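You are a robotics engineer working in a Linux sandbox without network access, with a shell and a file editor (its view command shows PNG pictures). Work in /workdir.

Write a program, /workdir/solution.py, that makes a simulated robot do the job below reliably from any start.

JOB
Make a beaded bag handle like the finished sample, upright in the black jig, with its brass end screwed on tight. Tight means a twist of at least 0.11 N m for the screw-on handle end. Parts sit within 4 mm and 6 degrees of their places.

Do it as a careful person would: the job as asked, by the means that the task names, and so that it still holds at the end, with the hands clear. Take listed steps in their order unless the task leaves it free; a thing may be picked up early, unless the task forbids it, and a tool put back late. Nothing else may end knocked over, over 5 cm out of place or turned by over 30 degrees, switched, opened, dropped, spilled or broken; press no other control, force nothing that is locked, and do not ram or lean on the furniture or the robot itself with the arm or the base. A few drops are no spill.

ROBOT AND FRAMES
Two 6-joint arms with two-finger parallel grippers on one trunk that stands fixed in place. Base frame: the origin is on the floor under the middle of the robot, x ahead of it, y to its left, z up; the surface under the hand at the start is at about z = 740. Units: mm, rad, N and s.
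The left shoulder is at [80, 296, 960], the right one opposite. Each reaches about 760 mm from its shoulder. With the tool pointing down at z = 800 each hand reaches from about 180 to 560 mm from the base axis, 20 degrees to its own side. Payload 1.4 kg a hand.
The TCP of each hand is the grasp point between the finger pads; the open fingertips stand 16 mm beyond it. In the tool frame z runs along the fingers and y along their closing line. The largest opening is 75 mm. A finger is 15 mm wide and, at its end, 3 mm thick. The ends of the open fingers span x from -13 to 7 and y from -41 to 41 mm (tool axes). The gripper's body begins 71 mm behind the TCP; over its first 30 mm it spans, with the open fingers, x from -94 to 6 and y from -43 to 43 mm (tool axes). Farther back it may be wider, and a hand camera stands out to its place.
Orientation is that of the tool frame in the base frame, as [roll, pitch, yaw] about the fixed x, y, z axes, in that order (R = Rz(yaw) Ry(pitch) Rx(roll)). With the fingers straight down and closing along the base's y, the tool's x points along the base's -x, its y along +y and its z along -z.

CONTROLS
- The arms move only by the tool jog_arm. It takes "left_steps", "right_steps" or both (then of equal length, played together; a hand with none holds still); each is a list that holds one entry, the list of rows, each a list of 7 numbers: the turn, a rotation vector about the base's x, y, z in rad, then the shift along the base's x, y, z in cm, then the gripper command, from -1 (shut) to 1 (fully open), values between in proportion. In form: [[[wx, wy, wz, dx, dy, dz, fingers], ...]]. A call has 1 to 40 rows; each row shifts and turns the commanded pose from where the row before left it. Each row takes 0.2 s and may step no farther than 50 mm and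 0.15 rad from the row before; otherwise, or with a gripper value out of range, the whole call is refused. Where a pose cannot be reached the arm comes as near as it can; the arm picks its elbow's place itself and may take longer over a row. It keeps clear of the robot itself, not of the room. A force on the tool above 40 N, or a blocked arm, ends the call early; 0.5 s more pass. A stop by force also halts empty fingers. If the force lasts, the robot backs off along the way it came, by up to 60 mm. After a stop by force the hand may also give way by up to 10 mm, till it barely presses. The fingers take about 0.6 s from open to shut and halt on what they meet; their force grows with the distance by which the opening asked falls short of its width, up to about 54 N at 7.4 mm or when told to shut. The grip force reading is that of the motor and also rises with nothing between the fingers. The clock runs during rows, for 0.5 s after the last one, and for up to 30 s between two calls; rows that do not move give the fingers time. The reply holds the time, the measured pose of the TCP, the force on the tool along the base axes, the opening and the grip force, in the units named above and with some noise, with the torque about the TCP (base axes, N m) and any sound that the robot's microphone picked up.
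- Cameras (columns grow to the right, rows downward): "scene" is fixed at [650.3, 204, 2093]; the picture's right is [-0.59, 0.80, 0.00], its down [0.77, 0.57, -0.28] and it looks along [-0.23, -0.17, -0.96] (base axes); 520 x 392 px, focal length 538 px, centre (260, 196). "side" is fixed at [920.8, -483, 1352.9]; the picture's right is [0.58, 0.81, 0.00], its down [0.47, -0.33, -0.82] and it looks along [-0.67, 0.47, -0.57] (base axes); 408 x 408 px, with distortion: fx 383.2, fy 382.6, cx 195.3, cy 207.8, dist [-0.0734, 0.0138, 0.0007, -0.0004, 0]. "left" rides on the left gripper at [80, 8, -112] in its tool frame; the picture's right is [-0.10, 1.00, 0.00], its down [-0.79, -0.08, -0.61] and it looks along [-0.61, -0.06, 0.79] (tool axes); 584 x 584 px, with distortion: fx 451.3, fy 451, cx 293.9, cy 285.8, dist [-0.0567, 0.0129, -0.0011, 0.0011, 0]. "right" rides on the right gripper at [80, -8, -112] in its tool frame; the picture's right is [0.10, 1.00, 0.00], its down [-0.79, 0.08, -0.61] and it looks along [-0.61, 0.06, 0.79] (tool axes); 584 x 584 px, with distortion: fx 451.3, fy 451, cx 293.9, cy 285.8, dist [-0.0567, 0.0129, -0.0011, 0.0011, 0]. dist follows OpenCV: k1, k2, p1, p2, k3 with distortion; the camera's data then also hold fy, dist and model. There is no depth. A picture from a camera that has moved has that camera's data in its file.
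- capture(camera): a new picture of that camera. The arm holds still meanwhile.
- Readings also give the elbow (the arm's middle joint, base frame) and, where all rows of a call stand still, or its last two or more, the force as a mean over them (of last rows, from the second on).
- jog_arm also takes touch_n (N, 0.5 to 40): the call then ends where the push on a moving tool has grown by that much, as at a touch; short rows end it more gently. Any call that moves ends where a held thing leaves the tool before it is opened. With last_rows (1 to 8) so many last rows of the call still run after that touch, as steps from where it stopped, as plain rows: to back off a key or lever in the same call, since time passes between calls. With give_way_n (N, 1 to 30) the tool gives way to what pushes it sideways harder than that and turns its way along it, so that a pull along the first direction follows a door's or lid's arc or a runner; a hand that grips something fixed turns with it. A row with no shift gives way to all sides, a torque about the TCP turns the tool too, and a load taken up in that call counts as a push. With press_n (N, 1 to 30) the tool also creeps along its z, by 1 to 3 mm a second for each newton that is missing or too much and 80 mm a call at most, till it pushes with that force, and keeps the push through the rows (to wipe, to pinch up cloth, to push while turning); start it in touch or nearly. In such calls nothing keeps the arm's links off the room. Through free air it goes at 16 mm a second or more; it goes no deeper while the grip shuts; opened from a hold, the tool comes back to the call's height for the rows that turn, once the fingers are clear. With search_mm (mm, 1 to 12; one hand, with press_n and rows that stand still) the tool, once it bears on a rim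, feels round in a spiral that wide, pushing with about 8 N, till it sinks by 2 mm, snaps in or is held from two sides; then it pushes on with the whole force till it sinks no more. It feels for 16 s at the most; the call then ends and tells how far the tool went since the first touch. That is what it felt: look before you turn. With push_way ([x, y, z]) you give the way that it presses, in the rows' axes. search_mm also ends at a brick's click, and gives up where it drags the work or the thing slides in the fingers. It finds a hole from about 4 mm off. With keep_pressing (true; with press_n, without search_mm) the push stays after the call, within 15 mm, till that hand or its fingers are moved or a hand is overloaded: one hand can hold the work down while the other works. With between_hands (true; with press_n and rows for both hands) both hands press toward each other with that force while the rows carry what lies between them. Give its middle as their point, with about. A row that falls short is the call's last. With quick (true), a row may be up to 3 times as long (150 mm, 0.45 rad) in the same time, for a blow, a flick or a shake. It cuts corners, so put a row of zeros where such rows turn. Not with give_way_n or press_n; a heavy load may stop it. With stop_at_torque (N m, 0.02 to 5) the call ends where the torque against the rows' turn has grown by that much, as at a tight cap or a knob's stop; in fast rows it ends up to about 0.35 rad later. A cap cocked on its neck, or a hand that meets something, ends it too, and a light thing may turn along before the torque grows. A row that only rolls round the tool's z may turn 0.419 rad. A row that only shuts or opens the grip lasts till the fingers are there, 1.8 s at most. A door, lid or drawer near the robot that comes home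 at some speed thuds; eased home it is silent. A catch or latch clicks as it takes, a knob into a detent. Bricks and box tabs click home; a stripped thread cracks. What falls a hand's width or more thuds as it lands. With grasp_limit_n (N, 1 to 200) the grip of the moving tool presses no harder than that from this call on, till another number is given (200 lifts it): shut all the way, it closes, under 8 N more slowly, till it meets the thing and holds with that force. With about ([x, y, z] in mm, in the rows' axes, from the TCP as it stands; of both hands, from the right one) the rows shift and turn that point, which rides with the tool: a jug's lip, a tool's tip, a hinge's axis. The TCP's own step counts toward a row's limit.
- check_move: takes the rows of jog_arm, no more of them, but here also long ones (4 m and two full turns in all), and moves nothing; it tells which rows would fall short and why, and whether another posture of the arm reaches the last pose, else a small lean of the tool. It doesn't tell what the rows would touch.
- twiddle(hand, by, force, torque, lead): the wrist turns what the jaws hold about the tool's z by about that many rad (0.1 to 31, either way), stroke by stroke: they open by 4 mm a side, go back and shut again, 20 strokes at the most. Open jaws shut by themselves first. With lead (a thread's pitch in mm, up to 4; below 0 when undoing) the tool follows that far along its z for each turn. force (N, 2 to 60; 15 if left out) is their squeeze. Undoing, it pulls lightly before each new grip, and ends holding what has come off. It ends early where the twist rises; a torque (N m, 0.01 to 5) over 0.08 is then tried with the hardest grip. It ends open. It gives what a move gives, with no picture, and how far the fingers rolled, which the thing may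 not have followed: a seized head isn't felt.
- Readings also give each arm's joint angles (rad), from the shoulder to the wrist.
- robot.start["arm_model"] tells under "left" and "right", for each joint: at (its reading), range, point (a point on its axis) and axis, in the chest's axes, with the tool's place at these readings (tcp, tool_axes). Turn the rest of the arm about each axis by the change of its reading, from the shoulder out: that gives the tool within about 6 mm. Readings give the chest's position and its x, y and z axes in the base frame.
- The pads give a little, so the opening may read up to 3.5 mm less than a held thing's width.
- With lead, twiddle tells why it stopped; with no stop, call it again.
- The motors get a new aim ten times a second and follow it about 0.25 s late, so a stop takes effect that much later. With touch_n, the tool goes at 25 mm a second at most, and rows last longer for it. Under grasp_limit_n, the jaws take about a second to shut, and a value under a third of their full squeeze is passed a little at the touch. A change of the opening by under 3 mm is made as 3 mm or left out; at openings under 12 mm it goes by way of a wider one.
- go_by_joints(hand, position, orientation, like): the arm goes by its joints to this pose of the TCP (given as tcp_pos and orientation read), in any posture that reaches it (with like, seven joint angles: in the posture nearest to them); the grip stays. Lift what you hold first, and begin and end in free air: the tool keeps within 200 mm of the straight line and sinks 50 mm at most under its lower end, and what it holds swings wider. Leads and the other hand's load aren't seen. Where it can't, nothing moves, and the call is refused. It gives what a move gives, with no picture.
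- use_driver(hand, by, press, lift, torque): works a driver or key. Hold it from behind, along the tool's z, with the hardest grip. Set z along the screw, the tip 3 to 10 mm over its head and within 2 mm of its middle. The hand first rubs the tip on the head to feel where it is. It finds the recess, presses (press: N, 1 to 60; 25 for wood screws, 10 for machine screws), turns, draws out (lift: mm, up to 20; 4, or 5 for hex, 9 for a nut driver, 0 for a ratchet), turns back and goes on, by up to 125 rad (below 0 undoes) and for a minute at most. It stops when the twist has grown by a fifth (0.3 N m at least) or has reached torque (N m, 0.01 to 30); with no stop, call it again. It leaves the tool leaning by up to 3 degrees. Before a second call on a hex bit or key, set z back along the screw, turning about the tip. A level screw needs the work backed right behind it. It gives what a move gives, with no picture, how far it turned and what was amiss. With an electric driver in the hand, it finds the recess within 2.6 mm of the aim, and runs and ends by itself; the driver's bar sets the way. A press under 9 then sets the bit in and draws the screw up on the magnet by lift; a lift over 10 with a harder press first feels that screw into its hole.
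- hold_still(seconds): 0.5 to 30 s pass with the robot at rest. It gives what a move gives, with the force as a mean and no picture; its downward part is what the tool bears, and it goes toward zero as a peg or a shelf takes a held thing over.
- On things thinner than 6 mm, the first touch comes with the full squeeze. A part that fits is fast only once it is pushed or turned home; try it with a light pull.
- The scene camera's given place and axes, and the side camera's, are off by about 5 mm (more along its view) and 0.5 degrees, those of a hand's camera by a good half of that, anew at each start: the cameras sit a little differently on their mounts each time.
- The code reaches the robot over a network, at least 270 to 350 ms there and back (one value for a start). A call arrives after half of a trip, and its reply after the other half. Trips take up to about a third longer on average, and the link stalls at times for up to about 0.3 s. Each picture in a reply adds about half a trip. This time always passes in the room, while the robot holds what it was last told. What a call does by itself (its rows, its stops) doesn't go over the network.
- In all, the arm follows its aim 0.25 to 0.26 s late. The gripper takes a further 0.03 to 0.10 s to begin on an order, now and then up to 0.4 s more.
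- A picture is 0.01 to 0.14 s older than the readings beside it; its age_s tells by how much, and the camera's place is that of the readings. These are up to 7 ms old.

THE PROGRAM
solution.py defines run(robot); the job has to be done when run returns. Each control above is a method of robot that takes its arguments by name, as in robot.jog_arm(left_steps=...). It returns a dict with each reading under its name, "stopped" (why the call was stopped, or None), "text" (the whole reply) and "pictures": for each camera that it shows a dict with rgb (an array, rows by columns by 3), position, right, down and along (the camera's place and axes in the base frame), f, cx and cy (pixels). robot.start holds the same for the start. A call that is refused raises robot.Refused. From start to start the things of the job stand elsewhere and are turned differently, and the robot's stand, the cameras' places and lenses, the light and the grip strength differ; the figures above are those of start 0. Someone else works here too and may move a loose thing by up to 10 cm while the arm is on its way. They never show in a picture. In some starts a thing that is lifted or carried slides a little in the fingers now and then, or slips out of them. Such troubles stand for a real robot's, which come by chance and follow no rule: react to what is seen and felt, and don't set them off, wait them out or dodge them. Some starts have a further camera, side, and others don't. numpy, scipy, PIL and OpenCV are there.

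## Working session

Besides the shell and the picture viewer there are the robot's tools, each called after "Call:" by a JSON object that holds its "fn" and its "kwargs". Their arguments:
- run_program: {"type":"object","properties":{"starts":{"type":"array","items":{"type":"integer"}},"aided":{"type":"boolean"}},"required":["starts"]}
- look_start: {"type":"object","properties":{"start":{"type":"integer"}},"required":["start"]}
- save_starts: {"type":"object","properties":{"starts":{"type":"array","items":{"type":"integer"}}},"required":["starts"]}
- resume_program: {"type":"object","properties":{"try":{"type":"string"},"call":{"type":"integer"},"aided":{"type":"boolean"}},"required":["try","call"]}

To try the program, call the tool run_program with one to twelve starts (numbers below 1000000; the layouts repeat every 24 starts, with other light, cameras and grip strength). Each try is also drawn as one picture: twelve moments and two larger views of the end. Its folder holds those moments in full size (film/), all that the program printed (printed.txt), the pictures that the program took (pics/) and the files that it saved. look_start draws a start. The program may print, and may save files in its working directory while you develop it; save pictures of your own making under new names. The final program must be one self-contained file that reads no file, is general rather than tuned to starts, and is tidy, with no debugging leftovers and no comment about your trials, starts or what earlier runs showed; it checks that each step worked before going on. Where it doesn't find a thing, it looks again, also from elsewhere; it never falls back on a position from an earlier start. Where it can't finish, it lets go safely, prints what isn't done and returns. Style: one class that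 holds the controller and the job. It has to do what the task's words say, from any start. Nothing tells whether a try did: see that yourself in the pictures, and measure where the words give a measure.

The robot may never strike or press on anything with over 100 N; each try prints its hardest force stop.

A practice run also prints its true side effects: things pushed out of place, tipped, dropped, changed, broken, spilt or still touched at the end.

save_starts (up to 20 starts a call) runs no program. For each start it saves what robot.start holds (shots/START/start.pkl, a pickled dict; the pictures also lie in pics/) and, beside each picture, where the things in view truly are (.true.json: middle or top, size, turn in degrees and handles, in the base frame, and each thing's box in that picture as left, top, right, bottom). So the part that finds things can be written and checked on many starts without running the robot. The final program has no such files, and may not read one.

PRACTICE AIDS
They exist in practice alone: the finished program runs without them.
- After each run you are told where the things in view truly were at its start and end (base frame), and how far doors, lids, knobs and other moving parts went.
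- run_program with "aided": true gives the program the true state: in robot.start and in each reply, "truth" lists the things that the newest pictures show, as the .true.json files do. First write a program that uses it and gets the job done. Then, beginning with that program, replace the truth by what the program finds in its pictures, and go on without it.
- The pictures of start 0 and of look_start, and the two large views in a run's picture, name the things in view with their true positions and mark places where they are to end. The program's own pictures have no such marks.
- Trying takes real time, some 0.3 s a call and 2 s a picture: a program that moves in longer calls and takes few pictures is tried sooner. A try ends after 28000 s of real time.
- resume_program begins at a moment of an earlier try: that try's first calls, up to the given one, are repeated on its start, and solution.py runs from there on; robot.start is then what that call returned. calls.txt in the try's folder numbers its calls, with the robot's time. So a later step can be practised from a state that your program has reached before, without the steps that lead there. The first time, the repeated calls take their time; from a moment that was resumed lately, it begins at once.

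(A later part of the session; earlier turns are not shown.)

View /workdir/v/a.png

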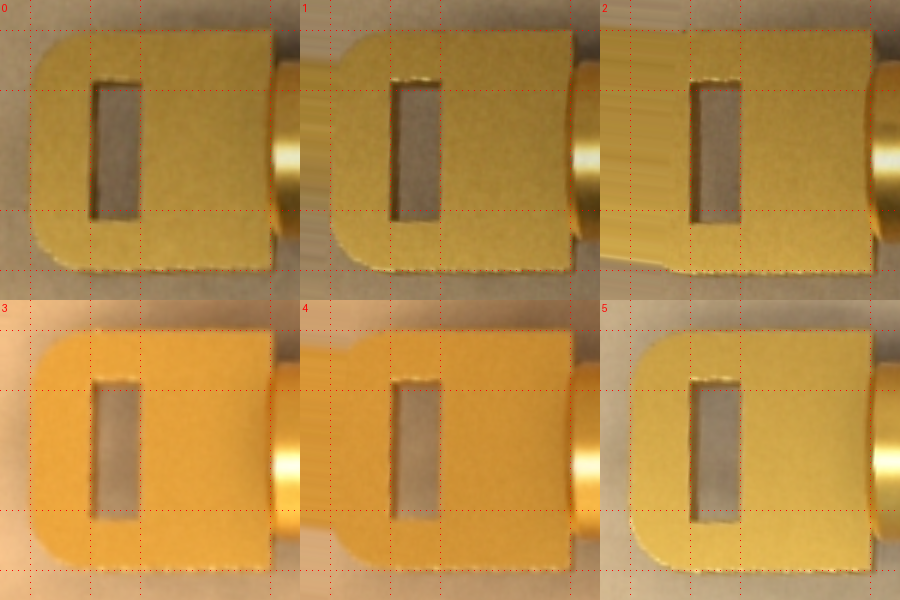

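```bash
cd /workdir && wc -l src/*.py *.py && cat build.sh && cat src/a_geometry.py
```

```text
   358 src/a_geometry.py
    66 src/b_consts.py
   376 src/c_core.py
    79 src/d_find.py
   333 src/e_job.py
    26 beadfit.py
    16 c1.py
    40 c2.py
    24 c3.py
    45 cal1.py
    46 cal2.py
    64 dev.py
    20 e1.py
    29 e2.py
    28 e3.py
    33 e4.py
    28 exbase.py
    53 fing.py
    22 gam.py
    15 geo0.py
    49 jig.py
    39 kin.py
    19 lag.py
    23 lag2.py
    10 lag3.py
    25 m1.py
    41 m2.py
    22 mont.py
    22 off.py
    24 prof.py
    11 sh2.py
    10 show.py
  1312 solution.py
    26 stubs.py
    21 t.py
    17 t1.py
    24 t2.py
    11 t3.py
     9 t4.py
    18 t5.py
    11 t6.py
    26 t7.py
     8 tell.py
     8 tr.py
    80 vis.py
    11 x1.py
    28 x10.py
    32 x11.py
     7 x12.py
     2 x13.py
    10 x14.py
    42 x2.py
    22 x3.py
    16 x4.py
    21 x5.py
     3 x6.py
    12 x7.py
     4 x8.py
    29 x9.py
  3806 total
#!/bin/bash
# usage: build.sh experiment.py
cd /workdir; cat src/[a-y]_*.py dev.py stubs.py $1 > solution.py; python3 -m py_compile solution.py
"""Makes a beaded bag handle: rod into the jig, beads as on the sample, brass end screwed on.

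The arms' readings are a few degrees and millimetres off, so one Kalman filter estimates
the arms' errors, the cameras' mounts and the parts' poses together, by fitting the parts'
outlines to the pictures. While one hand works, the other one watches from the side.
Units are mm, rad and N; `pitch` (below level) and `heading` of a tool are in degrees.
"""
from itertools import product
from types import SimpleNamespace

import cv2
import numpy as np
from scipy.spatial import ConvexHull
from scipy.spatial.transform import Rotation

HANDS = ("left", "right")
SIDE = {"left": 1, "right": -1}
JOINTS = [0, 1, 3, 4, 5, 6]
UP = np.array([0.0, 0.0, 1.0])
DEG = np.pi / 180
OPEN = 75.0

TABLE_Z = 740.0
BOARD_Z = 750.0
JIG_HEIGHT = 36.0
SLOT_DEPTH = 24.0
ROD_LENGTH = 214.0
ROD_SHOULDER = 32.0
ROD_REST_Z = 766.0
END_HEIGHT = 39.0
END_COLLAR = 15.0


# ---------------------------------------------------------------- rotations and arms

def turn(vector):
    return cv2.Rodrigues(np.asarray(vector, float))[0]


def rotvec(matrix):
    return Rotation.from_matrix(matrix).as_rotvec()


def unit(vector):
    return vector / np.linalg.norm(vector, axis=-1, keepdims=True)


def level(heading):
    return np.array([np.cos(heading * DEG), np.sin(heading * DEG), 0.0])


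def yawed(degrees):
    return turn(degrees * DEG * UP)


def heading_of(vector):
    return np.arctan2(vector[1], vector[0]) / DEG


def wrap(angle, period=360.0):
    return (angle + period / 2) % period - period / 2


def tool_axes(pitch, heading):
    """Axes of a tool that points along a heading, pitched down, with a level closing line."""
    z = np.cos(pitch * DEG) * level(heading) - np.sin(pitch * DEG) * UP
    y = level(heading + 90)
    return np.stack([np.cross(y, z), y, z], 1)


def twist_about(point):
    """Maps (shift, turn about a point) to (shift at the origin, turn)."""
    matrix = np.eye(6)
    matrix[:3, 3:] = np.cross(point, np.eye(3)).T
    return matrix


def read_arm(model, chest):
    return SimpleNamespace(
        at=np.array(model["at"])[JOINTS],
        limits=np.array(model["range"])[JOINTS],
        points=np.array(model["point"])[JOINTS] + chest,
        axes=unit(np.array(model["axis"])[JOINTS]),
        tcp=np.array(model["tcp"]) + chest,
        tool=Rotation.from_matrix(np.array(model["tool_axes"]).T).as_matrix())


def forward(arm, q):
    """Tool position and axes, and a point and the axis of each joint."""
    rot, shift, points, axes = np.eye(3), np.zeros(3), [], []
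    for point, axis, angle in zip(arm.points, arm.axes, q - arm.at):
        points.append(rot @ point + shift)
        axes.append(rot @ axis)
        rot = rot @ turn(axis * angle)
        shift = points[-1] - rot @ point
    return rot @ arm.tcp + shift, rot @ arm.tool, np.array(points), np.array(axes)


def inverse(arm, position, rot, q):
    """Joint angles for a tool pose, from a first guess, and how far they miss it."""
    weight = np.array([1, 1, 1, 200, 200, 200.0])
    low, high = arm.limits[:, 0] - 0.1, arm.limits[:, 1] + 0.1
    low[2] = 0.3
    for _ in range(40):
        p, r, points, axes = forward(arm, q)
        miss = np.r_[position - p, rotvec(rot @ r.T)] * weight
        if np.linalg.norm(miss) < 0.02:
            break
        jac = np.vstack([np.cross(axes, p - points).T, axes.T]) * weight[:, None]
        step = np.linalg.solve(jac.T @ jac + 25 * np.eye(6), jac.T @ miss)
        q = np.clip(q + step * min(1.0, 0.4 / np.abs(step).max()), low, high)
    return q, np.linalg.norm(miss)


# ---------------------------------------------------------------- shapes, as convex pieces

def piece(points, marks=(), gleam=None):
    """The convex hull of points.

    Marks are closed lines that show on its faces. A gleam shows in place of its outline while it lies level."""
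    points = np.asarray(points, float)
    hull = ConvexHull(points)
    points = points[hull.vertices]
    centre = (points.min(0) + points.max(0)) / 2
    return SimpleNamespace(points=points, planes=np.unique(hull.equations.round(4), axis=0), centre=centre,
                           radius=np.linalg.norm(points - centre, axis=1).max(), marks=marks, gleam=gleam)


def circle(radius, z):
    return np.array([radius * level(angle) + z * UP for angle in np.linspace(0, 360, 32, endpoint=False)])


def lathe(profile, at=(0, 0, 0), **looks):
    return piece(np.concatenate([circle(*ring) for ring in profile]) + at, **looks)


def box(xs, ys, zs):
    return piece([[x, y, z] for x in xs for y in ys for z in zs])


def rounded_plate(half_x, half_y, height, radius):
    arc = np.linspace(0, np.pi / 2, 4)
    return piece([[sx * (half_x - radius + radius * np.cos(a) * np.cos(b)),
                   sy * (half_y - radius + radius * np.cos(a) * np.sin(b)),
                   height / 2 + sz * (height / 2 - radius + radius * np.sin(a))]
                  for sx in (1, -1) for sy in (1, -1) for sz in (1, -1) for a in arc for b in arc])


def tab(root, tip):
    """The flat lug of a brass end: thin along x, with a window and round corners at its tip."""
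    way = np.sign(tip - root)
    side = [(12, root)] + [(6 + 6 * np.cos(a), tip - way * 6 * (1 - np.sin(a))) for a in np.linspace(0, np.pi / 2, 6)]
    windows = [np.array([[x, y, tip - way * z] for y in (-6, 6) for z in (6, 11)]) for x in (-2, 2)]
    return piece([[x, s * y, z] for x in (-2, 2) for s in (1, -1) for y, z in side], windows)


def bead(radius, end_radius, height, chamfer=None):
    if chamfer:
        side = [(end_radius, -height / 2), (radius, chamfer - height / 2), (radius, height / 2 - chamfer),
                (end_radius, height / 2)]
    else:
        side = [(np.sqrt(radius ** 2 - (radius ** 2 - end_radius ** 2) * t * t), t * height / 2)
                for t in np.linspace(-1, 1, 11)]
    marks = [circle(r, z) for r in (3.6, end_radius) for z in (-height / 2, height / 2)]
    return SimpleNamespace(radius=radius, height=height, shape=[lathe(side, marks=marks)])


BEADS = {
    "brown": bead(10.5, 5.4, 18.0),
    "teal": bead(12.0, 10.5, 15.0, chamfer=1.5),
    "white": bead(12.0, 6.6, 20.0),
    "pink": bead(11.0, 8.1, 20.0),
    "orange": bead(15.0, 8.3, 25.0),
    "yellow": bead(14.0, 12.2, 10.0, chamfer=2.0),
    "blue": bead(13.0, 6.9, 20.0, chamfer=9.3),
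}
JIG = ([rounded_plate(40, 60, 10.2, 3), box((-22, 22), (-32, 32), (10.2, JIG_HEIGHT))]
       + [lathe([(4, 10.2), (4, 11.2)], (x, y, 0)) for x in (-30.1, 30.1) for y in (-50.1, 50.1)])
ROD = [tab(SLOT_DEPTH, 0), lathe([(8, 24), (9, 25), (9, ROD_SHOULDER - 1), (8, ROD_SHOULDER)]),
       lathe([(2.5, ROD_SHOULDER), (2.5, ROD_LENGTH - 1), (1.6, ROD_LENGTH)],
             gleam=np.r_[circle(1.2, ROD_SHOULDER), circle(1.2, ROD_LENGTH)])]
REST = [box((17, 26), (-25, 25), (34.5, 194.5))] + [box((-4, 17), (-20, 20), (z - 5, z + 5)) for z in (54.5, 174.5)]
END = [lathe([(8, 0), (9, 1), (9, END_COLLAR - 1), (8, END_COLLAR)]), tab(END_COLLAR, END_HEIGHT)]

SHAPES = {"jig": JIG, "rod": ROD, "end": END, **{kind: BEADS[kind].shape for kind in BEADS}}

# Corners of one finger in the tool frame, with y counted outward from its pad.
FINGER = np.array([[4.74, 0, 16], [-5.61, 0, 16], [5.34, 2.63, 16.25], [-6, 3, 16],
                   [7.49, 0, -8], [5.49, 7.41, -11.15], [-18.32, 0, 2.13], [-27, 6, -8],
                   [15.22, 0.37, -48.06], [5.74, 23.58, -50.49], [-54.67, 2.42, -38.85], [-60.93, 23.49, -48.51]])
FINGER_ROOT = np.array([[x, y, z] for x in (-95, 17) for y in (0, 27) for z in (-48, -71)])
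WHOLE_FINGER = (FINGER[:8], FINGER[4:], FINGER_ROOT)
HAND_BODY = [box((-94, 10), (-66, 66), (-57, -101)), lathe([(33, -101), (33, -240)], (-44, 0, 0))]
HAND_CAMERA = box((-10, 98), (-22, 22), (-104, -136))


def fingers(width, parts=(FINGER[:8], FINGER[4:])):
    return [piece((part + [0, width / 2, 0]) * [1, side, 1]) for side in (1, -1) for part in parts]


def placed(parts, position, rot):
    """Pieces carried from their own frame into the room."""
    return [SimpleNamespace(points=part.points @ rot.T + position, centre=rot @ part.centre + position, radius=part.radius,
                            planes=np.c_[part.planes[:, :3] @ rot.T, part.planes[:, 3] - part.planes[:, :3] @ (position @ rot)])
            for part in parts]


def apart(a, b, margin):
    """Whether a face of one piece keeps the other one off by the margin."""
    if np.linalg.norm(a.centre - b.centre) > a.radius + b.radius + margin:
        return True
    return any(((two.points @ one.planes[:, :3].T).min(0) + one.planes[:, 3]).max() > margin for one, two in ((a, b), (b, a)))


def crossed(part, eye, points, margin):
    """Which lines of sight, from the eye to the points, pass through a piece grown by a margin."""
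    rays = points - eye
    near = np.clip((rays @ (part.centre - eye)) / (rays * rays).sum(1), 0, 1)
    close = np.linalg.norm(eye + rays * near[:, None] - part.centre, axis=1) < part.radius + 2 * margin
    if close.any():
        gap = part.planes[:, :3] @ eye + part.planes[:, 3] - margin
        rate = rays[close] @ part.planes[:, :3].T
        meet = -gap / np.where(np.abs(rate) < 1e-9, 1e-9, rate)
        enter = np.where(rate < 0, meet, 0).max(1)
        leave = np.where(rate < 0, 1, meet).min(1)
        close[close] = np.maximum(enter, 0) < np.minimum(leave, 1)
    return close


# ---------------------------------------------------------------- pictures

def make_view(name, picture):
    rgb = picture["rgb"]
    axes = np.array([picture["right"], picture["down"], picture["along"]], float).T
    position, rot = np.array(picture["position"], float), Rotation.from_matrix(axes).as_matrix()
    return SimpleNamespace(
        name=name, rgb=rgb, size=np.array(rgb.shape[1::-1]), position=position, rot=rot, given=(position, rot),
        f=picture["f"], dist=np.array(picture.get("dist", [0] * 5), float),
        matrix=np.array([[picture["f"], 0, picture["cx"] - 0.5],
                         [0, picture.get("fy", picture["f"]), picture["cy"] - 0.5], [0, 0, 1]]),
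        light=cv2.GaussianBlur((rgb.astype(np.float32) / 255) ** 2.2, (0, 0), 0.7), edges=None)


def shade(light):
    """Light on a scale where an edge shows as well in shadow as in the sun."""
    return (light + 1e-4) ** 0.23


def depth(view, points):
    return (points - view.position) @ view.rot[:, 2]


def project(view, points):
    local = (np.asarray(points, float) - view.position) @ view.rot
    z = np.maximum(local[..., 2], 1.0)
    x, y = local[..., 0] / z, local[..., 1] / z
    k1, k2, p1, p2, _ = view.dist
    r2 = np.minimum(x * x + y * y, 2.0)
    radial = 1 + k1 * r2 + k2 * r2 * r2
    x, y = x * radial + 2 * p1 * x * y + p2 * (r2 + 2 * x * x), y * radial + p1 * (r2 + 2 * y * y) + 2 * p2 * x * y
    return np.stack([x, y], -1) * view.matrix.diagonal()[:2] + view.matrix[:2, 2]


def rays(view, pixels):
    flat = cv2.undistortPoints(np.asarray(pixels, float).reshape(-1, 1, 2), view.matrix, view.dist).reshape(-1, 2)
    return unit(np.c_[flat, np.ones(len(flat))] @ view.rot.T)


def in_frame(view, pixels, border=2):
    return ((pixels > border) & (pixels < view.size - 1 - border)).all(-1)


def sample(image, pixels):
    pixels = np.asarray(pixels, np.float32)
    return cv2.remap(image, pixels[..., 0], pixels[..., 1], cv2.INTER_LINEAR, borderMode=cv2.BORDER_REPLICATE)


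def breadth(view, points):
    """The least width, in pixels, of what these points span."""
    return min(cv2.minAreaRect(project(view, points).astype(np.float32))[1])


def outline(view, corners):
    """Points along the outline of a convex piece, with their outward normals across the line of sight."""
    local = (corners - view.position) @ view.rot
    z = np.maximum(local[:, 2], 5.0)
    flat = local[:, :2] / z[:, None] * view.f
    ring = cv2.convexHull(flat.astype(np.float32), returnPoints=False).ravel()
    ring = np.r_[ring, ring[0]]
    run = np.r_[0, np.cumsum(np.linalg.norm(np.diff(flat[ring], axis=0), axis=1))]
    spacing = np.clip(run[-1] / 60, 1.5, 3.0)
    stops = np.arange(spacing / 2, min(run[-1], 6000), spacing)
    side = np.searchsorted(run, stops) - 1
    a, b = ring[side], ring[side + 1]
    share = (stops - run[side]) / (run[side + 1] - run[side])
    share = share * z[a] / (share * z[a] + (1 - share) * z[b])
    points = corners[a] + (corners[b] - corners[a]) * share[:, None]
    return points, unit(np.cross(corners[b] - corners[a], points - view.position))


def find_edges(view, points, normals, window):
    """Offset (px) and strength of the best edge along each normal."""
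    steps = np.arange(-window - 1, window + 1.01, 0.5)
    reach = steps * (depth(view, points) / view.f)[:, None]
    light = sample(view.light, project(view, points[:, None] + normals[:, None] * reach[..., None]))
    slope, strength = (np.linalg.norm(values[:, 2:] - values[:, :-2], axis=2) for values in (light, shade(light)))
    steps = steps[1:-1]
    strength = strength[:, 1:-1] * ((slope[:, 1:-1] >= slope[:, :-2]) & (slope[:, 1:-1] > slope[:, 2:]))
    liking = np.sqrt(strength) * np.exp(-0.5 * (steps[1:-1] / (0.7 * window)) ** 2)
    rows, best = np.arange(len(points)), 1 + liking.argmax(1)
    before, top, after = slope[rows, best - 1], slope[rows, best], slope[rows, best + 1]
    fine = np.clip(0.5 * (before - after) / np.minimum(before - 2 * top + after, -1e-9), -1, 1)
    return steps[best] + 0.5 * fine, strength[rows, best - 1]


def edge_maps(view):
    """Edge strength, from 0 to 1, across each of six directions."""
    if view.edges is None:
        image = shade(view.light)
        gx, gy = cv2.Sobel(image, -1, 1, 0) / 8, cv2.Sobel(image, -1, 0, 1) / 8
        stretch, shear = (gx * gx - gy * gy).sum(2), (2 * gx * gy).sum(2)
        size = np.hypot(stretch, shear) + 1e-9
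        strength = np.sqrt(size) / (np.sqrt(size) + 0.025)
        view.edges = [(strength * np.maximum((np.cos(a) * stretch + np.sin(a) * shear) / size, 0) ** 2).astype("f")
                      for a in np.arange(6) * np.pi / 3]
    return view.edges


def search_outline(view, points, normals, spread, middle):
    """Lays an outline on the most edges by ever finer random search among twists of this covariance and middle.

    Returns the best twist, less the middle."""
    chosen = np.unique(np.linspace(0, len(points) - 1, 120).astype(int))
    points, normals = points[chosen], normals[chosen]
    pixels = project(view, points)
    across = project(view, points + 0.3 * normals) - pixels
    bins = np.round(np.arctan2(across[:, 1], across[:, 0]) * 6 / np.pi).astype(int) % 6
    values, vectors = np.linalg.eigh(spread)
    root = vectors * np.sqrt(np.maximum(values, 0))
    flow = np.stack([(project(view, points + 0.1 * (mode[:3] + np.cross(mode[3:], points))) - pixels) / 0.1
                     for mode in root.T]).reshape(6, -1)
    pixels = project(view, points + middle[:3] + np.cross(middle[3:], points))
    stiffness = flow @ flow.T / len(points)
    random = np.random.default_rng(0)
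    blur = np.clip(np.sqrt(stiffness.trace()) / 5, 1, 7)
    trials = 1.3 * random.normal(size=(5000 if blur > 1 else 1000, 6))
    for blur in [*np.geomspace(blur, 1, 1 + int(blur ** 0.7)), 0.7]:
        disc = cv2.getStructuringElement(cv2.MORPH_ELLIPSE, (2 * int(blur / 1.5) + 1,) * 2)
        places = (pixels + (trials @ flow).reshape(len(trials), -1, 2)).astype("f")
        score = -0.004 * (trials ** 2).sum(1)
        for k in np.unique(bins):
            wide = cv2.GaussianBlur(cv2.dilate(edge_maps(view)[k], disc), (0, 0), 0.6 * blur)
            score += sample(wide, places[:, bins == k]).sum(1) / len(points)
        best = trials[np.argsort(-score)[:25]]
        jitter = np.linalg.cholesky(np.linalg.inv(4 * np.eye(6) + stiffness / (0.6 * blur) ** 2))
        trials = np.r_[best, np.repeat(best, 60, 0) + random.normal(size=(1500, 6)) @ jitter.T]
    return root @ best[0]
```

```bash
cd /workdir && cat src/b_consts.py src/c_core.py
```

```text
# ---------------------------------------------------------------- settings

STILL = (np.zeros(3), np.zeros(3))
WORK_SPOT = np.array([550.0, 0.0, 760.0])
BACKLASH = 0.11 * DEG
# How an arm differs from its readings: the usual value of each error, and its spread.
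ARM_ERRORS = {
    "offset": (np.array([0, 0.8, -0.5, 1.0, 0, 0]) * DEG, np.array([0.9, 0.9, 0.9, 3.0, 2.5, 3.0]) * DEG),
    "sag": (np.array([0, 0.3, 0, 1.8, 2.2, 0]) * DEG, np.array([0.01, 0.3, 0.3, 0.8, 0.8, 0.01]) * DEG),
    "base": (np.array([6, 0, 7.5, 0, -DEG, 0]), np.array([10, 5, 4, 0.3 * DEG, 0.4 * DEG, 0.01 * DEG])),
    "tool": (np.array([0.9, 0, -1.1]), np.full(3, 0.8)),
    "slack": (np.zeros(9), np.array([0.08 * DEG] * 3 + [0.16 * DEG] * 3 + [0.4] * 3)),
}
# By how much friction keeps each joint behind its command; at the shoulder it grows with the load.
LAG = np.array([0.11, 0.265, 0.15, 0.15, 0.14, 0.16]) * DEG
STRAIGHT_ELBOW = 0.42
FREE_Z = TABLE_Z + 44
TIGHT = 0.2
SCREW_TURN = 2208.0
LEEWAY = 25.0
EDGE = 0.016
SWELL = 0.8
MIN_POINTS = 12

# How to hold each part: its point `hold` comes to the point `pad` of the tool, whose axes in the part's frame
# are tool_axes(pitch, lean). `twins` are the turns that leave the part as it is.
HALF_TURNS = [yawed(0), yawed(180)]
GRIPS = {
    "rod": SimpleNamespace(hold=76 * UP, pad=8 * UP, force=200, twins=HALF_TURNS,
                           pitches=(20, 15, 10, 5), leans=range(-40, 41, 5)),
    "end": SimpleNamespace(hold=27 * UP, pad=9 * UP, force=40, twins=HALF_TURNS,
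                           pitches=(46, 43, 40, 37, 34, 20, 10), leans=(0, 90)),
    **dict.fromkeys(BEADS, SimpleNamespace(
        hold=0 * UP, pad=np.array([1.0, 0.0, 10.5]), force=30, pitches=(49, 47, 45, 35, 25, 15, 5), leans=(0,),
        twins=[turn([flip, 0, 0]) @ yawed(angle) for flip in (0, np.pi) for angle in range(0, 360, 10)])),
}
# The patches of the table that the cameras search in turn.
PATCHES = [np.array([x, y, TABLE_Z]) for x in (370, 530, 690) for y in (-360, -180, 0, 180, 360)]


class Setback(Exception):
    """A step did not work and has to be tried anew."""


def require(condition, trouble):
    if not condition:
        raise Setback(trouble)


def other(hand):
    return HANDS[hand == "left"]


def kind_of(name):
    return name.split()[0]


def eased(full_steps):
    """Shares of a way, from 0 to 1, with a gentle start and end and no step above 1 / full_steps."""
    count = int(np.ceil(full_steps))
    if count <= 1:
        return np.array([0.0, 1.0])
    speeds = np.r_[0.25, 0.65, np.ones(count - 1), 0.65, 0.25]
    return np.r_[0, np.cumsum(speeds)] / speeds.sum()


class HandleMaker:
    """The controller (estimate, cameras, motion) and the job."""

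    def __init__(self, robot):
        self.robot = robot
        self.reading = robot.start
        chest = np.array(robot.start["chest position"], float)
        self.arms = {hand: read_arm(robot.start["arm_model"][hand], chest) for hand in HANDS}
        self.joints = {hand: self.read_joints(hand) for hand in HANDS}
        self.play = dict.fromkeys(HANDS, 0.0)
        self.lag = {hand: np.zeros(6) for hand in HANDS}
        self.opening = dict.fromkeys(HANDS, OPEN)
        self.things, self.obstacles, self.grips = {}, {}, {}
        self.fixed, self.last_seen, self.stack = set(), {}, []
        self.blocks, self.state, self.cov = {}, np.zeros(0), np.zeros((0, 0))
        self.mounts = {}
        for name, picture in robot.start["pictures"].items():
            view = make_view(name, picture)
            if name in HANDS:
                position, rot = self.read_pose(name)
                self.mounts[name] = (rot.T @ (view.position - position), rot.T @ view.rot)
                self.declare((name, "mount"), [3.0] * 3 + [0.25 * DEG] * 3)
            else:
                self.declare((name, "mount"), [6.0] * 3 + [0.5 * DEG] * 3)
        for hand in HANDS:
            for block, (usual, spread) in ARM_ERRORS.items():
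                self.declare((hand, block), spread)
                self.value(hand, block)[:] = usual

    # ------------------------------------------------------------ the estimate

    def declare(self, key, spread):
        """Starts a block of the state afresh, with these standard deviations or this covariance."""
        spread = np.asarray(spread, float)
        if key not in self.blocks:
            self.blocks[key] = slice(len(self.state), len(self.state) + len(spread))
            self.state = np.pad(self.state, (0, len(spread)))
            self.cov = np.pad(self.cov, (0, len(spread)))
        block = self.blocks[key]
        self.state[block] = 0
        self.cov[block, :] = self.cov[:, block] = 0
        self.cov[block, block] = np.diag(spread ** 2) if spread.ndim == 1 else spread

    def value(self, *key):
        return self.state[self.blocks[key]]

    def read_pose(self, hand):
        return (np.array(self.reading[hand + "_tcp_pos"], float),
                Rotation.from_euler("xyz", self.reading[hand + "_orientation"]).as_matrix())

    def read_joints(self, hand):
        """The joint angles, refined by the finer reading of the tool's pose."""
        rounded = np.array(self.reading[hand + "_joint angles"], float)[JOINTS]
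        q, miss = inverse(self.arms[hand], *self.read_pose(hand), rounded)
        return q if miss < 1 else rounded

    def take_reading(self, reply):
        """Takes new readings; the slack in the joints changes where an arm has moved."""
        self.reading = reply
        for hand in HANDS:
            old, self.joints[hand] = self.joints[hand], self.read_joints(hand)
            moved = self.joints[hand] - old
            self.play[hand] = np.clip(self.play[hand] + moved[0], -BACKLASH, BACKLASH)
            keep = 0.995 if np.abs(moved).max() < 0.0025 else 0.85 * np.exp(-np.abs(moved).max() / 0.3)
            block = self.blocks[hand, "slack"]
            self.state[block] *= keep
            self.cov[block, :] *= keep
            self.cov[:, block] *= keep
            self.cov[block, block] += np.diag(ARM_ERRORS["slack"][1] ** 2) * (1 - keep ** 2)

    def joint_errors(self, hand, q):
        """By how much the joints truly differ from these readings, and gravity's lever on each."""
        position, rot, points, axes = forward(self.arms[hand], q)
        centre = position + rot @ [-44, 0, -130]
        lever = (axes * np.cross(centre - points, -UP)).sum(1) / 300
        errors = self.value(hand, "offset") + self.value(hand, "sag") * lever + self.value(hand, "slack")[:6]
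        errors[0] -= self.play[hand]
        return errors, lever

    def true_arm(self, hand):
        arm, base = self.arms[hand], self.value(hand, "base")
        rot = turn(base[3:])
        shift = WORK_SPOT - rot @ WORK_SPOT + base[:3] + self.value(hand, "slack")[6:]
        return SimpleNamespace(at=arm.at, limits=arm.limits, points=arm.points @ rot.T + shift, axes=arm.axes @ rot.T,
                               tcp=rot @ (arm.tcp + arm.tool @ self.value(hand, "tool")) + shift, tool=rot @ arm.tool)

    def hand_pose(self, hand):
        """The tool's true position and axes, and its twist for a change of the state."""
        errors, lever = self.joint_errors(hand, self.joints[hand])
        position, rot, points, axes = forward(self.true_arm(hand), self.joints[hand] + errors)
        by_joint = np.vstack([np.cross(points, axes).T, axes.T])
        twist = np.zeros((6, len(self.state)))
        twist[:, self.blocks[hand, "offset"]] = by_joint
        twist[:, self.blocks[hand, "sag"]] = by_joint * lever
        twist[:, self.blocks[hand, "slack"]] = np.c_[by_joint, np.eye(6, 3)]
        twist[:, self.blocks[hand, "base"]] = twist_about(WORK_SPOT)
        twist[:3, self.blocks[hand, "tool"]] = rot
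        return position, rot, twist

    def mounted_pose(self, key, hand, position, rot):
        """Pose and twist of what sits at a pose on a hand (or in the room), corrected by a block of the state."""
        if hand:
            base, axes, twist = self.hand_pose(hand)
        else:
            base, axes, twist = np.zeros(3), np.eye(3), np.zeros((6, len(self.state)))
        change = self.state[self.blocks[key]]
        position = base + axes @ (position + change[:3])
        twist[:, self.blocks[key]] = twist_about(position) @ np.kron(np.eye(2), axes)
        return position, axes @ turn(change[3:]) @ rot, twist

    def pose(self, name):
        thing = self.things[name]
        return self.mounted_pose((name, "pose"), thing.hand, thing.position, thing.rot)

    def put(self, name, shape, position, rot, spread, hand=None, pivot=(0, 0, 0)):
        """Enters a thing at a pose in the room, from where it may ride on a hand.

        `spread` tells how unsure that is, along and about the axes of the hand or the room;
        the turns are in degrees, about the point `pivot` of the thing."""
        position = np.asarray(position, float)
        if hand:
            base, axes, _ = self.hand_pose(hand)
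            position, rot = axes.T @ (position - base), axes.T @ rot
        self.things[name] = SimpleNamespace(shape=shape, hand=hand, position=position, rot=rot)
        root = twist_about(rot @ np.asarray(pivot, float)) * np.multiply(spread, [1, 1, 1, DEG, DEG, DEG])
        self.declare((name, "pose"), root @ root.T)

    def loosen(self, name, spread, hand=None, pivot=(0, 0, 0)):
        """Keeps a thing where it is believed to be, but allows that it has moved."""
        self.put(name, self.things[name].shape, *self.pose(name)[:2], spread, hand, pivot)

    # ------------------------------------------------------------ seeing

    def look(self, camera):
        """A new picture, taken when the arm has come to rest."""
        for _ in range(3):
            view = make_view(camera, self.robot.capture(camera=camera)["pictures"][camera])
            if camera not in HANDS:
                break
            position, rot = self.read_pose(camera)
            if np.linalg.norm(view.position - position - rot @ self.mounts[camera][0]) < 3.5:
                break
            self.take_reading(self.robot.hold_still(seconds=0.5))
        self.aim(view)
        return view

    def aim(self, view):
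        """Sets a view's pose from the estimate and returns its twist."""
        hand = view.name if view.name in HANDS else None
        place = self.mounts[hand] if hand else view.given
        view.position, view.rot, twist = self.mounted_pose((view.name, "mount"), hand, *place)
        return twist

    def screens(self, view, name=None):
        """What may hide a thing in a view: (pieces, position, axes, margin) of the hands and the other things."""
        found = []
        for hand in HANDS:
            if name != hand + " fingers":
                parts = fingers(self.reading[hand + "_width"], WHOLE_FINGER) + HAND_BODY
                margin = 0.8 if hand in (view.name, name and self.things[name].hand) else 2.0
                found.append((parts + [HAND_CAMERA] * (hand != view.name), *self.hand_pose(hand)[:2], margin))
        found += [(thing.shape, *self.pose(key)[:2], 0.7) for key, thing in self.things.items() if key != name]
        return found + [(parts, np.zeros(3), np.eye(3), 0.0) for parts in self.obstacles.values()]

    @staticmethod
    def unhidden(view, points, screens):
        clear = in_frame(view, project(view, points)) & (depth(view, points) > 40)
        for parts, position, rot, margin in screens:
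            eye, local = (view.position - position) @ rot, (points - position) @ rot
            for part in parts:
                clear[clear] = ~crossed(part, eye, local[clear], margin)
        return clear

    def contour(self, view, name, screens):
        """The visible outline of a thing: points, normals, and their motion (px) for a change of the state."""
        twist = -self.aim(view)
        position, rot, own_twist = self.pose(name)
        shape = self.things[name].shape
        points, normals = [], []
        for part in shape:
            rest = ([fellow for fellow in shape if fellow is not part], position, rot, 0.4)
            marks = [mark for mark in part.marks if breadth(view, position + mark @ rot.T) > 3]
            rim = part.points if part.gleam is None or abs(rot[2, 2]) > 0.7 else part.gleam
            for line in (rim, *marks):
                p, n = outline(view, position + line @ rot.T)
                clear = self.unhidden(view, p, screens + [rest] + [([part], position, rot, -0.1)] * (line is not rim))
                points.append(p[clear])
                normals.append(n[clear])
        points, normals = np.concatenate(points), np.concatenate(normals)
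        twist = twist + own_twist
        rows = np.c_[normals, np.cross(points, normals)] @ twist * (view.f / depth(view, points))[:, None]
        return points, normals, rows, twist

    def track(self, view, name, need=0.5):
        """Fits a thing's outline to a view. Keeps the fit, and returns its share of edges, if that reaches `need`."""
        before, information = self.state.copy(), np.linalg.inv(self.cov)
        screens, random = self.screens(view, name), np.random.default_rng(0)
        best = SimpleNamespace(merit=need, share=0.0, state=before, cov=self.cov)
        for attempt in range(4):
            self.state = before + (attempt > 0) * 0.8 * np.linalg.cholesky(self.cov) @ random.normal(size=len(before))
            share, total = self.fit_outline(view, name, screens, before, information)
            merit = share - 0.003 * (self.state - before) @ information @ (self.state - before)
            if merit > best.merit:
                best = SimpleNamespace(merit=merit, share=share, state=self.state, cov=np.linalg.inv(total))
            if merit > 0.75:
                break
        self.state, self.cov = best.state, (best.cov + best.cov.T) / 2
        self.aim(view)
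        return best.share

    def fit_outline(self, view, name, screens, before, information):
        """One search and refinement from the present state: the share of edges, and the information after it."""
        points, normals, rows, twist = self.contour(view, name, screens)
        if len(points) < MIN_POINTS:
            return 0.0, information
        spread = twist @ self.cov @ twist.T
        found = search_outline(view, points, normals, spread, twist @ (before - self.state))
        self.state = before + self.cov @ twist.T @ np.linalg.pinv(spread, 1e-12) @ found
        for window in (4, 3, 2, 2, 2):
            points, normals, rows, _ = self.contour(view, name, screens)
            if len(points) < MIN_POINTS:
                return 0.0, information
            offsets, strength = find_edges(view, points, normals, window)
            trust = np.clip(strength / EDGE - 0.5, 0, 1) / (1 + (offsets / (0.35 * window)) ** 2) ** 2
            weights = trust * min(1.0, 70 / len(points)) / 0.6 ** 2
            gain = rows.T * weights - np.outer(rows.T @ weights, weights) / (weights.sum() + 1 / SWELL ** 2)
            total = information + gain @ rows
            self.state = self.state + np.linalg.solve(total, gain @ offsets - information @ (self.state - before))
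        return float(np.mean((strength > EDGE) & (np.abs(offsets) < 0.9))), total

    def track_fingers(self, view, hand):
        """Fits the outline of a hand's fingers, which tells its own camera's mount and the other one where it is."""
        name = hand + " fingers"
        self.put(name, fingers(self.reading[hand + "_width"]), *self.hand_pose(hand)[:2], [0.02] * 6, hand)
        self.track(view, name, 0.4)
        del self.things[name]

    def see(self, camera, *names):
        """Takes a picture and fits these things to it; returns the names of those that were found."""
        view = self.look(camera)
        for hand in {self.things[name].hand for name in names} - {None, camera}:
            self.track_fingers(view, hand)
        return {name for name in names if self.track(view, name)}

    # ------------------------------------------------------------ moving

    def jog(self, hand, steps, **options):
        """Plays (shift, turn) steps; tells why the arm stopped early, or None."""
        grip = float(2 * self.opening[hand] / OPEN - 1)
        rows = [[*map(float, spin), *map(float, np.divide(shift, 10)), grip] for shift, spin in steps]
        for first in range(0, len(rows), 40):
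            self.take_reading(self.robot.jog_arm(**{hand + "_steps": [rows[first:first + 40]]}, **options))
            halt = self.reading["stopped"] or next((why for key, why in self.reading.items() if "out of reach" in key), None)
            if halt:
                self.lag[hand] = np.zeros(6)
                return halt
        return None

    def set_opening(self, hand, opening, **options):
        self.opening[hand] = opening
        self.jog(hand, [STILL] * 3, **options)
        return self.reading[hand + "_width"]

    def joints_for(self, hand, position, rot, margin=0.03):
        """The joint readings at which the tool truly has a pose, or None where it can't."""
        arm = self.true_arm(hand)
        guess = np.array([0, 0.5, 1.5, 0.5, np.pi / 2, 0])
        guess[0] = np.sign(arm.axes[0, 2]) * heading_of(position - arm.points[0]) * DEG
        q, miss = inverse(arm, position, rot, guess)
        q = q - self.joint_errors(hand, q)[0]
        inside = (q > arm.limits[:, 0] + margin).all() and (q < arm.limits[:, 1] - margin).all()
        return q if miss < 0.5 and inside and q[2] > STRAIGHT_ELBOW else None

    def follow(self, hand, path, **options):
        """Leads the arm through a list of joint readings that begins with the present ones, making up for friction."""
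        at, poses = path[0], []
        for q in path:
            lag = LAG * [1, self.joint_errors(hand, q)[1][1], 1, 1, 1, 1]
            moves = np.abs(q - at) > 0.25 * lag
            self.lag[hand] = np.where(moves, np.sign(q - at) * lag, self.lag[hand])
            at = np.where(moves, q, at)
            poses.append(forward(self.arms[hand], at + self.lag[hand])[:2])
        steps = [(b[0] - a[0], rotvec(b[1] @ a[1].T)) for a, b in zip(poses, poses[1:])]
        return self.jog(hand, steps + [STILL], **options)

    def held(self, hand):
        return next((name for name, thing in self.things.items() if thing.hand == hand), None)

    def hand_parts(self, hand, opening=None):
        """The pieces of a hand and of what it holds, in the tool frame."""
        parts = fingers(opening or self.reading[hand + "_width"], WHOLE_FINGER) + HAND_BODY + [HAND_CAMERA]
        name = self.held(hand)
        if name:
            base, axes, _ = self.hand_pose(hand)
            position, rot, _ = self.pose(name)
            parts = parts + placed(self.things[name].shape, (position - base) @ axes, axes.T @ rot)
        return parts

    def clear(self, hand, poses, margin, floor=FREE_Z, ignore=None, opening=None):
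        """Whether a hand, at each of these poses, stays over a floor and keeps a margin from all that is known."""
        around = placed(self.hand_parts(other(hand)), *self.hand_pose(other(hand))[:2]) + sum(self.obstacles.values(), [])
        for name, thing in self.things.items():
            if name != ignore and not thing.hand:
                around += placed(thing.shape, *self.pose(name)[:2])
        parts = self.hand_parts(hand, opening)
        return all(own.points[:, 2].min() > floor and all(apart(own, part, margin) for part in around)
                   for pose in poses for own in placed(parts, *pose))

    def joint_path(self, hand, start, goal):
        """Joint readings, a row apart, with all joints turning evenly."""
        poses = [forward(self.arms[hand], q)[:2] for q in np.linspace(start, goal, 9)]
        largest = max(max(np.linalg.norm(b[0] - a[0]) / 36, np.linalg.norm(rotvec(b[1] @ a[1].T)) / 0.12)
                      for a, b in zip(poses, poses[1:]))
        return [start + (goal - start) * share for share in eased(8 * largest)[1:]]

    def travel(self, hand, position, rot):
        """Goes to a pose through free air, raising the arm at the shoulder as far as the way needs. Tells if it could."""
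        start, goal = self.joints[hand], self.joints_for(hand, position, rot)
        if goal is None or not self.clear(hand, [(position, rot)], 6.0):
            return False
        arm = self.true_arm(hand)
        for margin in (20.0, 8.0, 0.0):
            for lift in (0.0, 0.15, 0.3, 0.5, 0.8):
                raised = np.array([0, -lift, 0, 0, 0, 0])
                stops = [start, start + raised, goal + raised, goal] if lift else [start, goal]
                path = [start] + [q for a, b in zip(stops, stops[1:]) for q in self.joint_path(hand, a, b)]
                poses = [forward(arm, q + self.joint_errors(hand, q)[0])[:2] for q in path]
                midway = [pose for pose in poses if min(np.linalg.norm(pose[0] - poses[end][0]) for end in (0, -1)) > margin]
                if self.clear(hand, midway, margin):
                    halt = self.follow(hand, path)
                    require(not halt, f"the {hand} arm was stopped on its way: {halt}")
                    return True
        return False

    def step(self, hand, shift, spin=(0, 0, 0), point=(0, 0, 0), pace=25.0, turn_pace=0.1, **options):
        """Shifts a point of the tool from where it is and turns about it, along the room's true axes."""
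        arm, path = self.true_arm(hand), [self.joints[hand]]
        true_q = path[0] + self.joint_errors(hand, path[0])[0]
        position, rot = forward(arm, true_q)[:2]
        for share in eased(max(np.linalg.norm(shift) / pace, np.linalg.norm(spin) / turn_pace))[1:]:
            axes = turn(share * np.asarray(spin)) @ rot
            true_q = inverse(arm, position + share * np.asarray(shift) + (rot - axes) @ point, axes, true_q)[0]
            path.append(true_q - self.joint_errors(hand, true_q - self.joint_errors(hand, path[-1])[0])[0])
        return self.follow(hand, path, **options)

    def go(self, hand, position, rot, point=(0, 0, 0), **options):
        """One straight move of a point of the tool to a position."""
        now, axes, _ = self.hand_pose(hand)
        spin = rotvec(rot @ axes.T)
        return self.step(hand, position - now - axes @ point, spin * (np.linalg.norm(spin) > 0.7 * DEG), point, **options)

    def viewpoint(self, hand, target, distance, pitch, heading, off_axis=22.0):
        """The tool pose from which its camera sees a target beyond the fingertips."""
        rot = tool_axes(pitch, heading)
        sight = rot @ [-np.sin(off_axis * DEG), 0, np.cos(off_axis * DEG)]
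        return target - distance * sight - rot @ self.mounts[hand][0], rot

    def watch(self, hand, target, choices):
        """Takes a camera to the first free viewpoint out of (distance, pitch, heading) choices. Tells if it could."""
        now, axes, _ = self.hand_pose(hand)
        for choice in choices:
            position, rot = self.viewpoint(hand, target, *choice)
            if np.linalg.norm(position - now) < 12 and np.linalg.norm(rotvec(rot @ axes.T)) < 3 * DEG:
                return True
            if (self.joints_for(hand, position, rot, 0.06) is not None and self.clear(hand, [(position, rot)], 20.0)
                    and self.travel(hand, position, rot)):
                return True
        return False

    def park(self, hand):
        return self.travel(hand, np.array([330.0, 300.0 * SIDE[hand], 1000.0]), tool_axes(70, 0))

    def radial(self, hand, position):
        """The heading from a shoulder to a position."""
        return heading_of(position - self.arms[hand].points[0])
```

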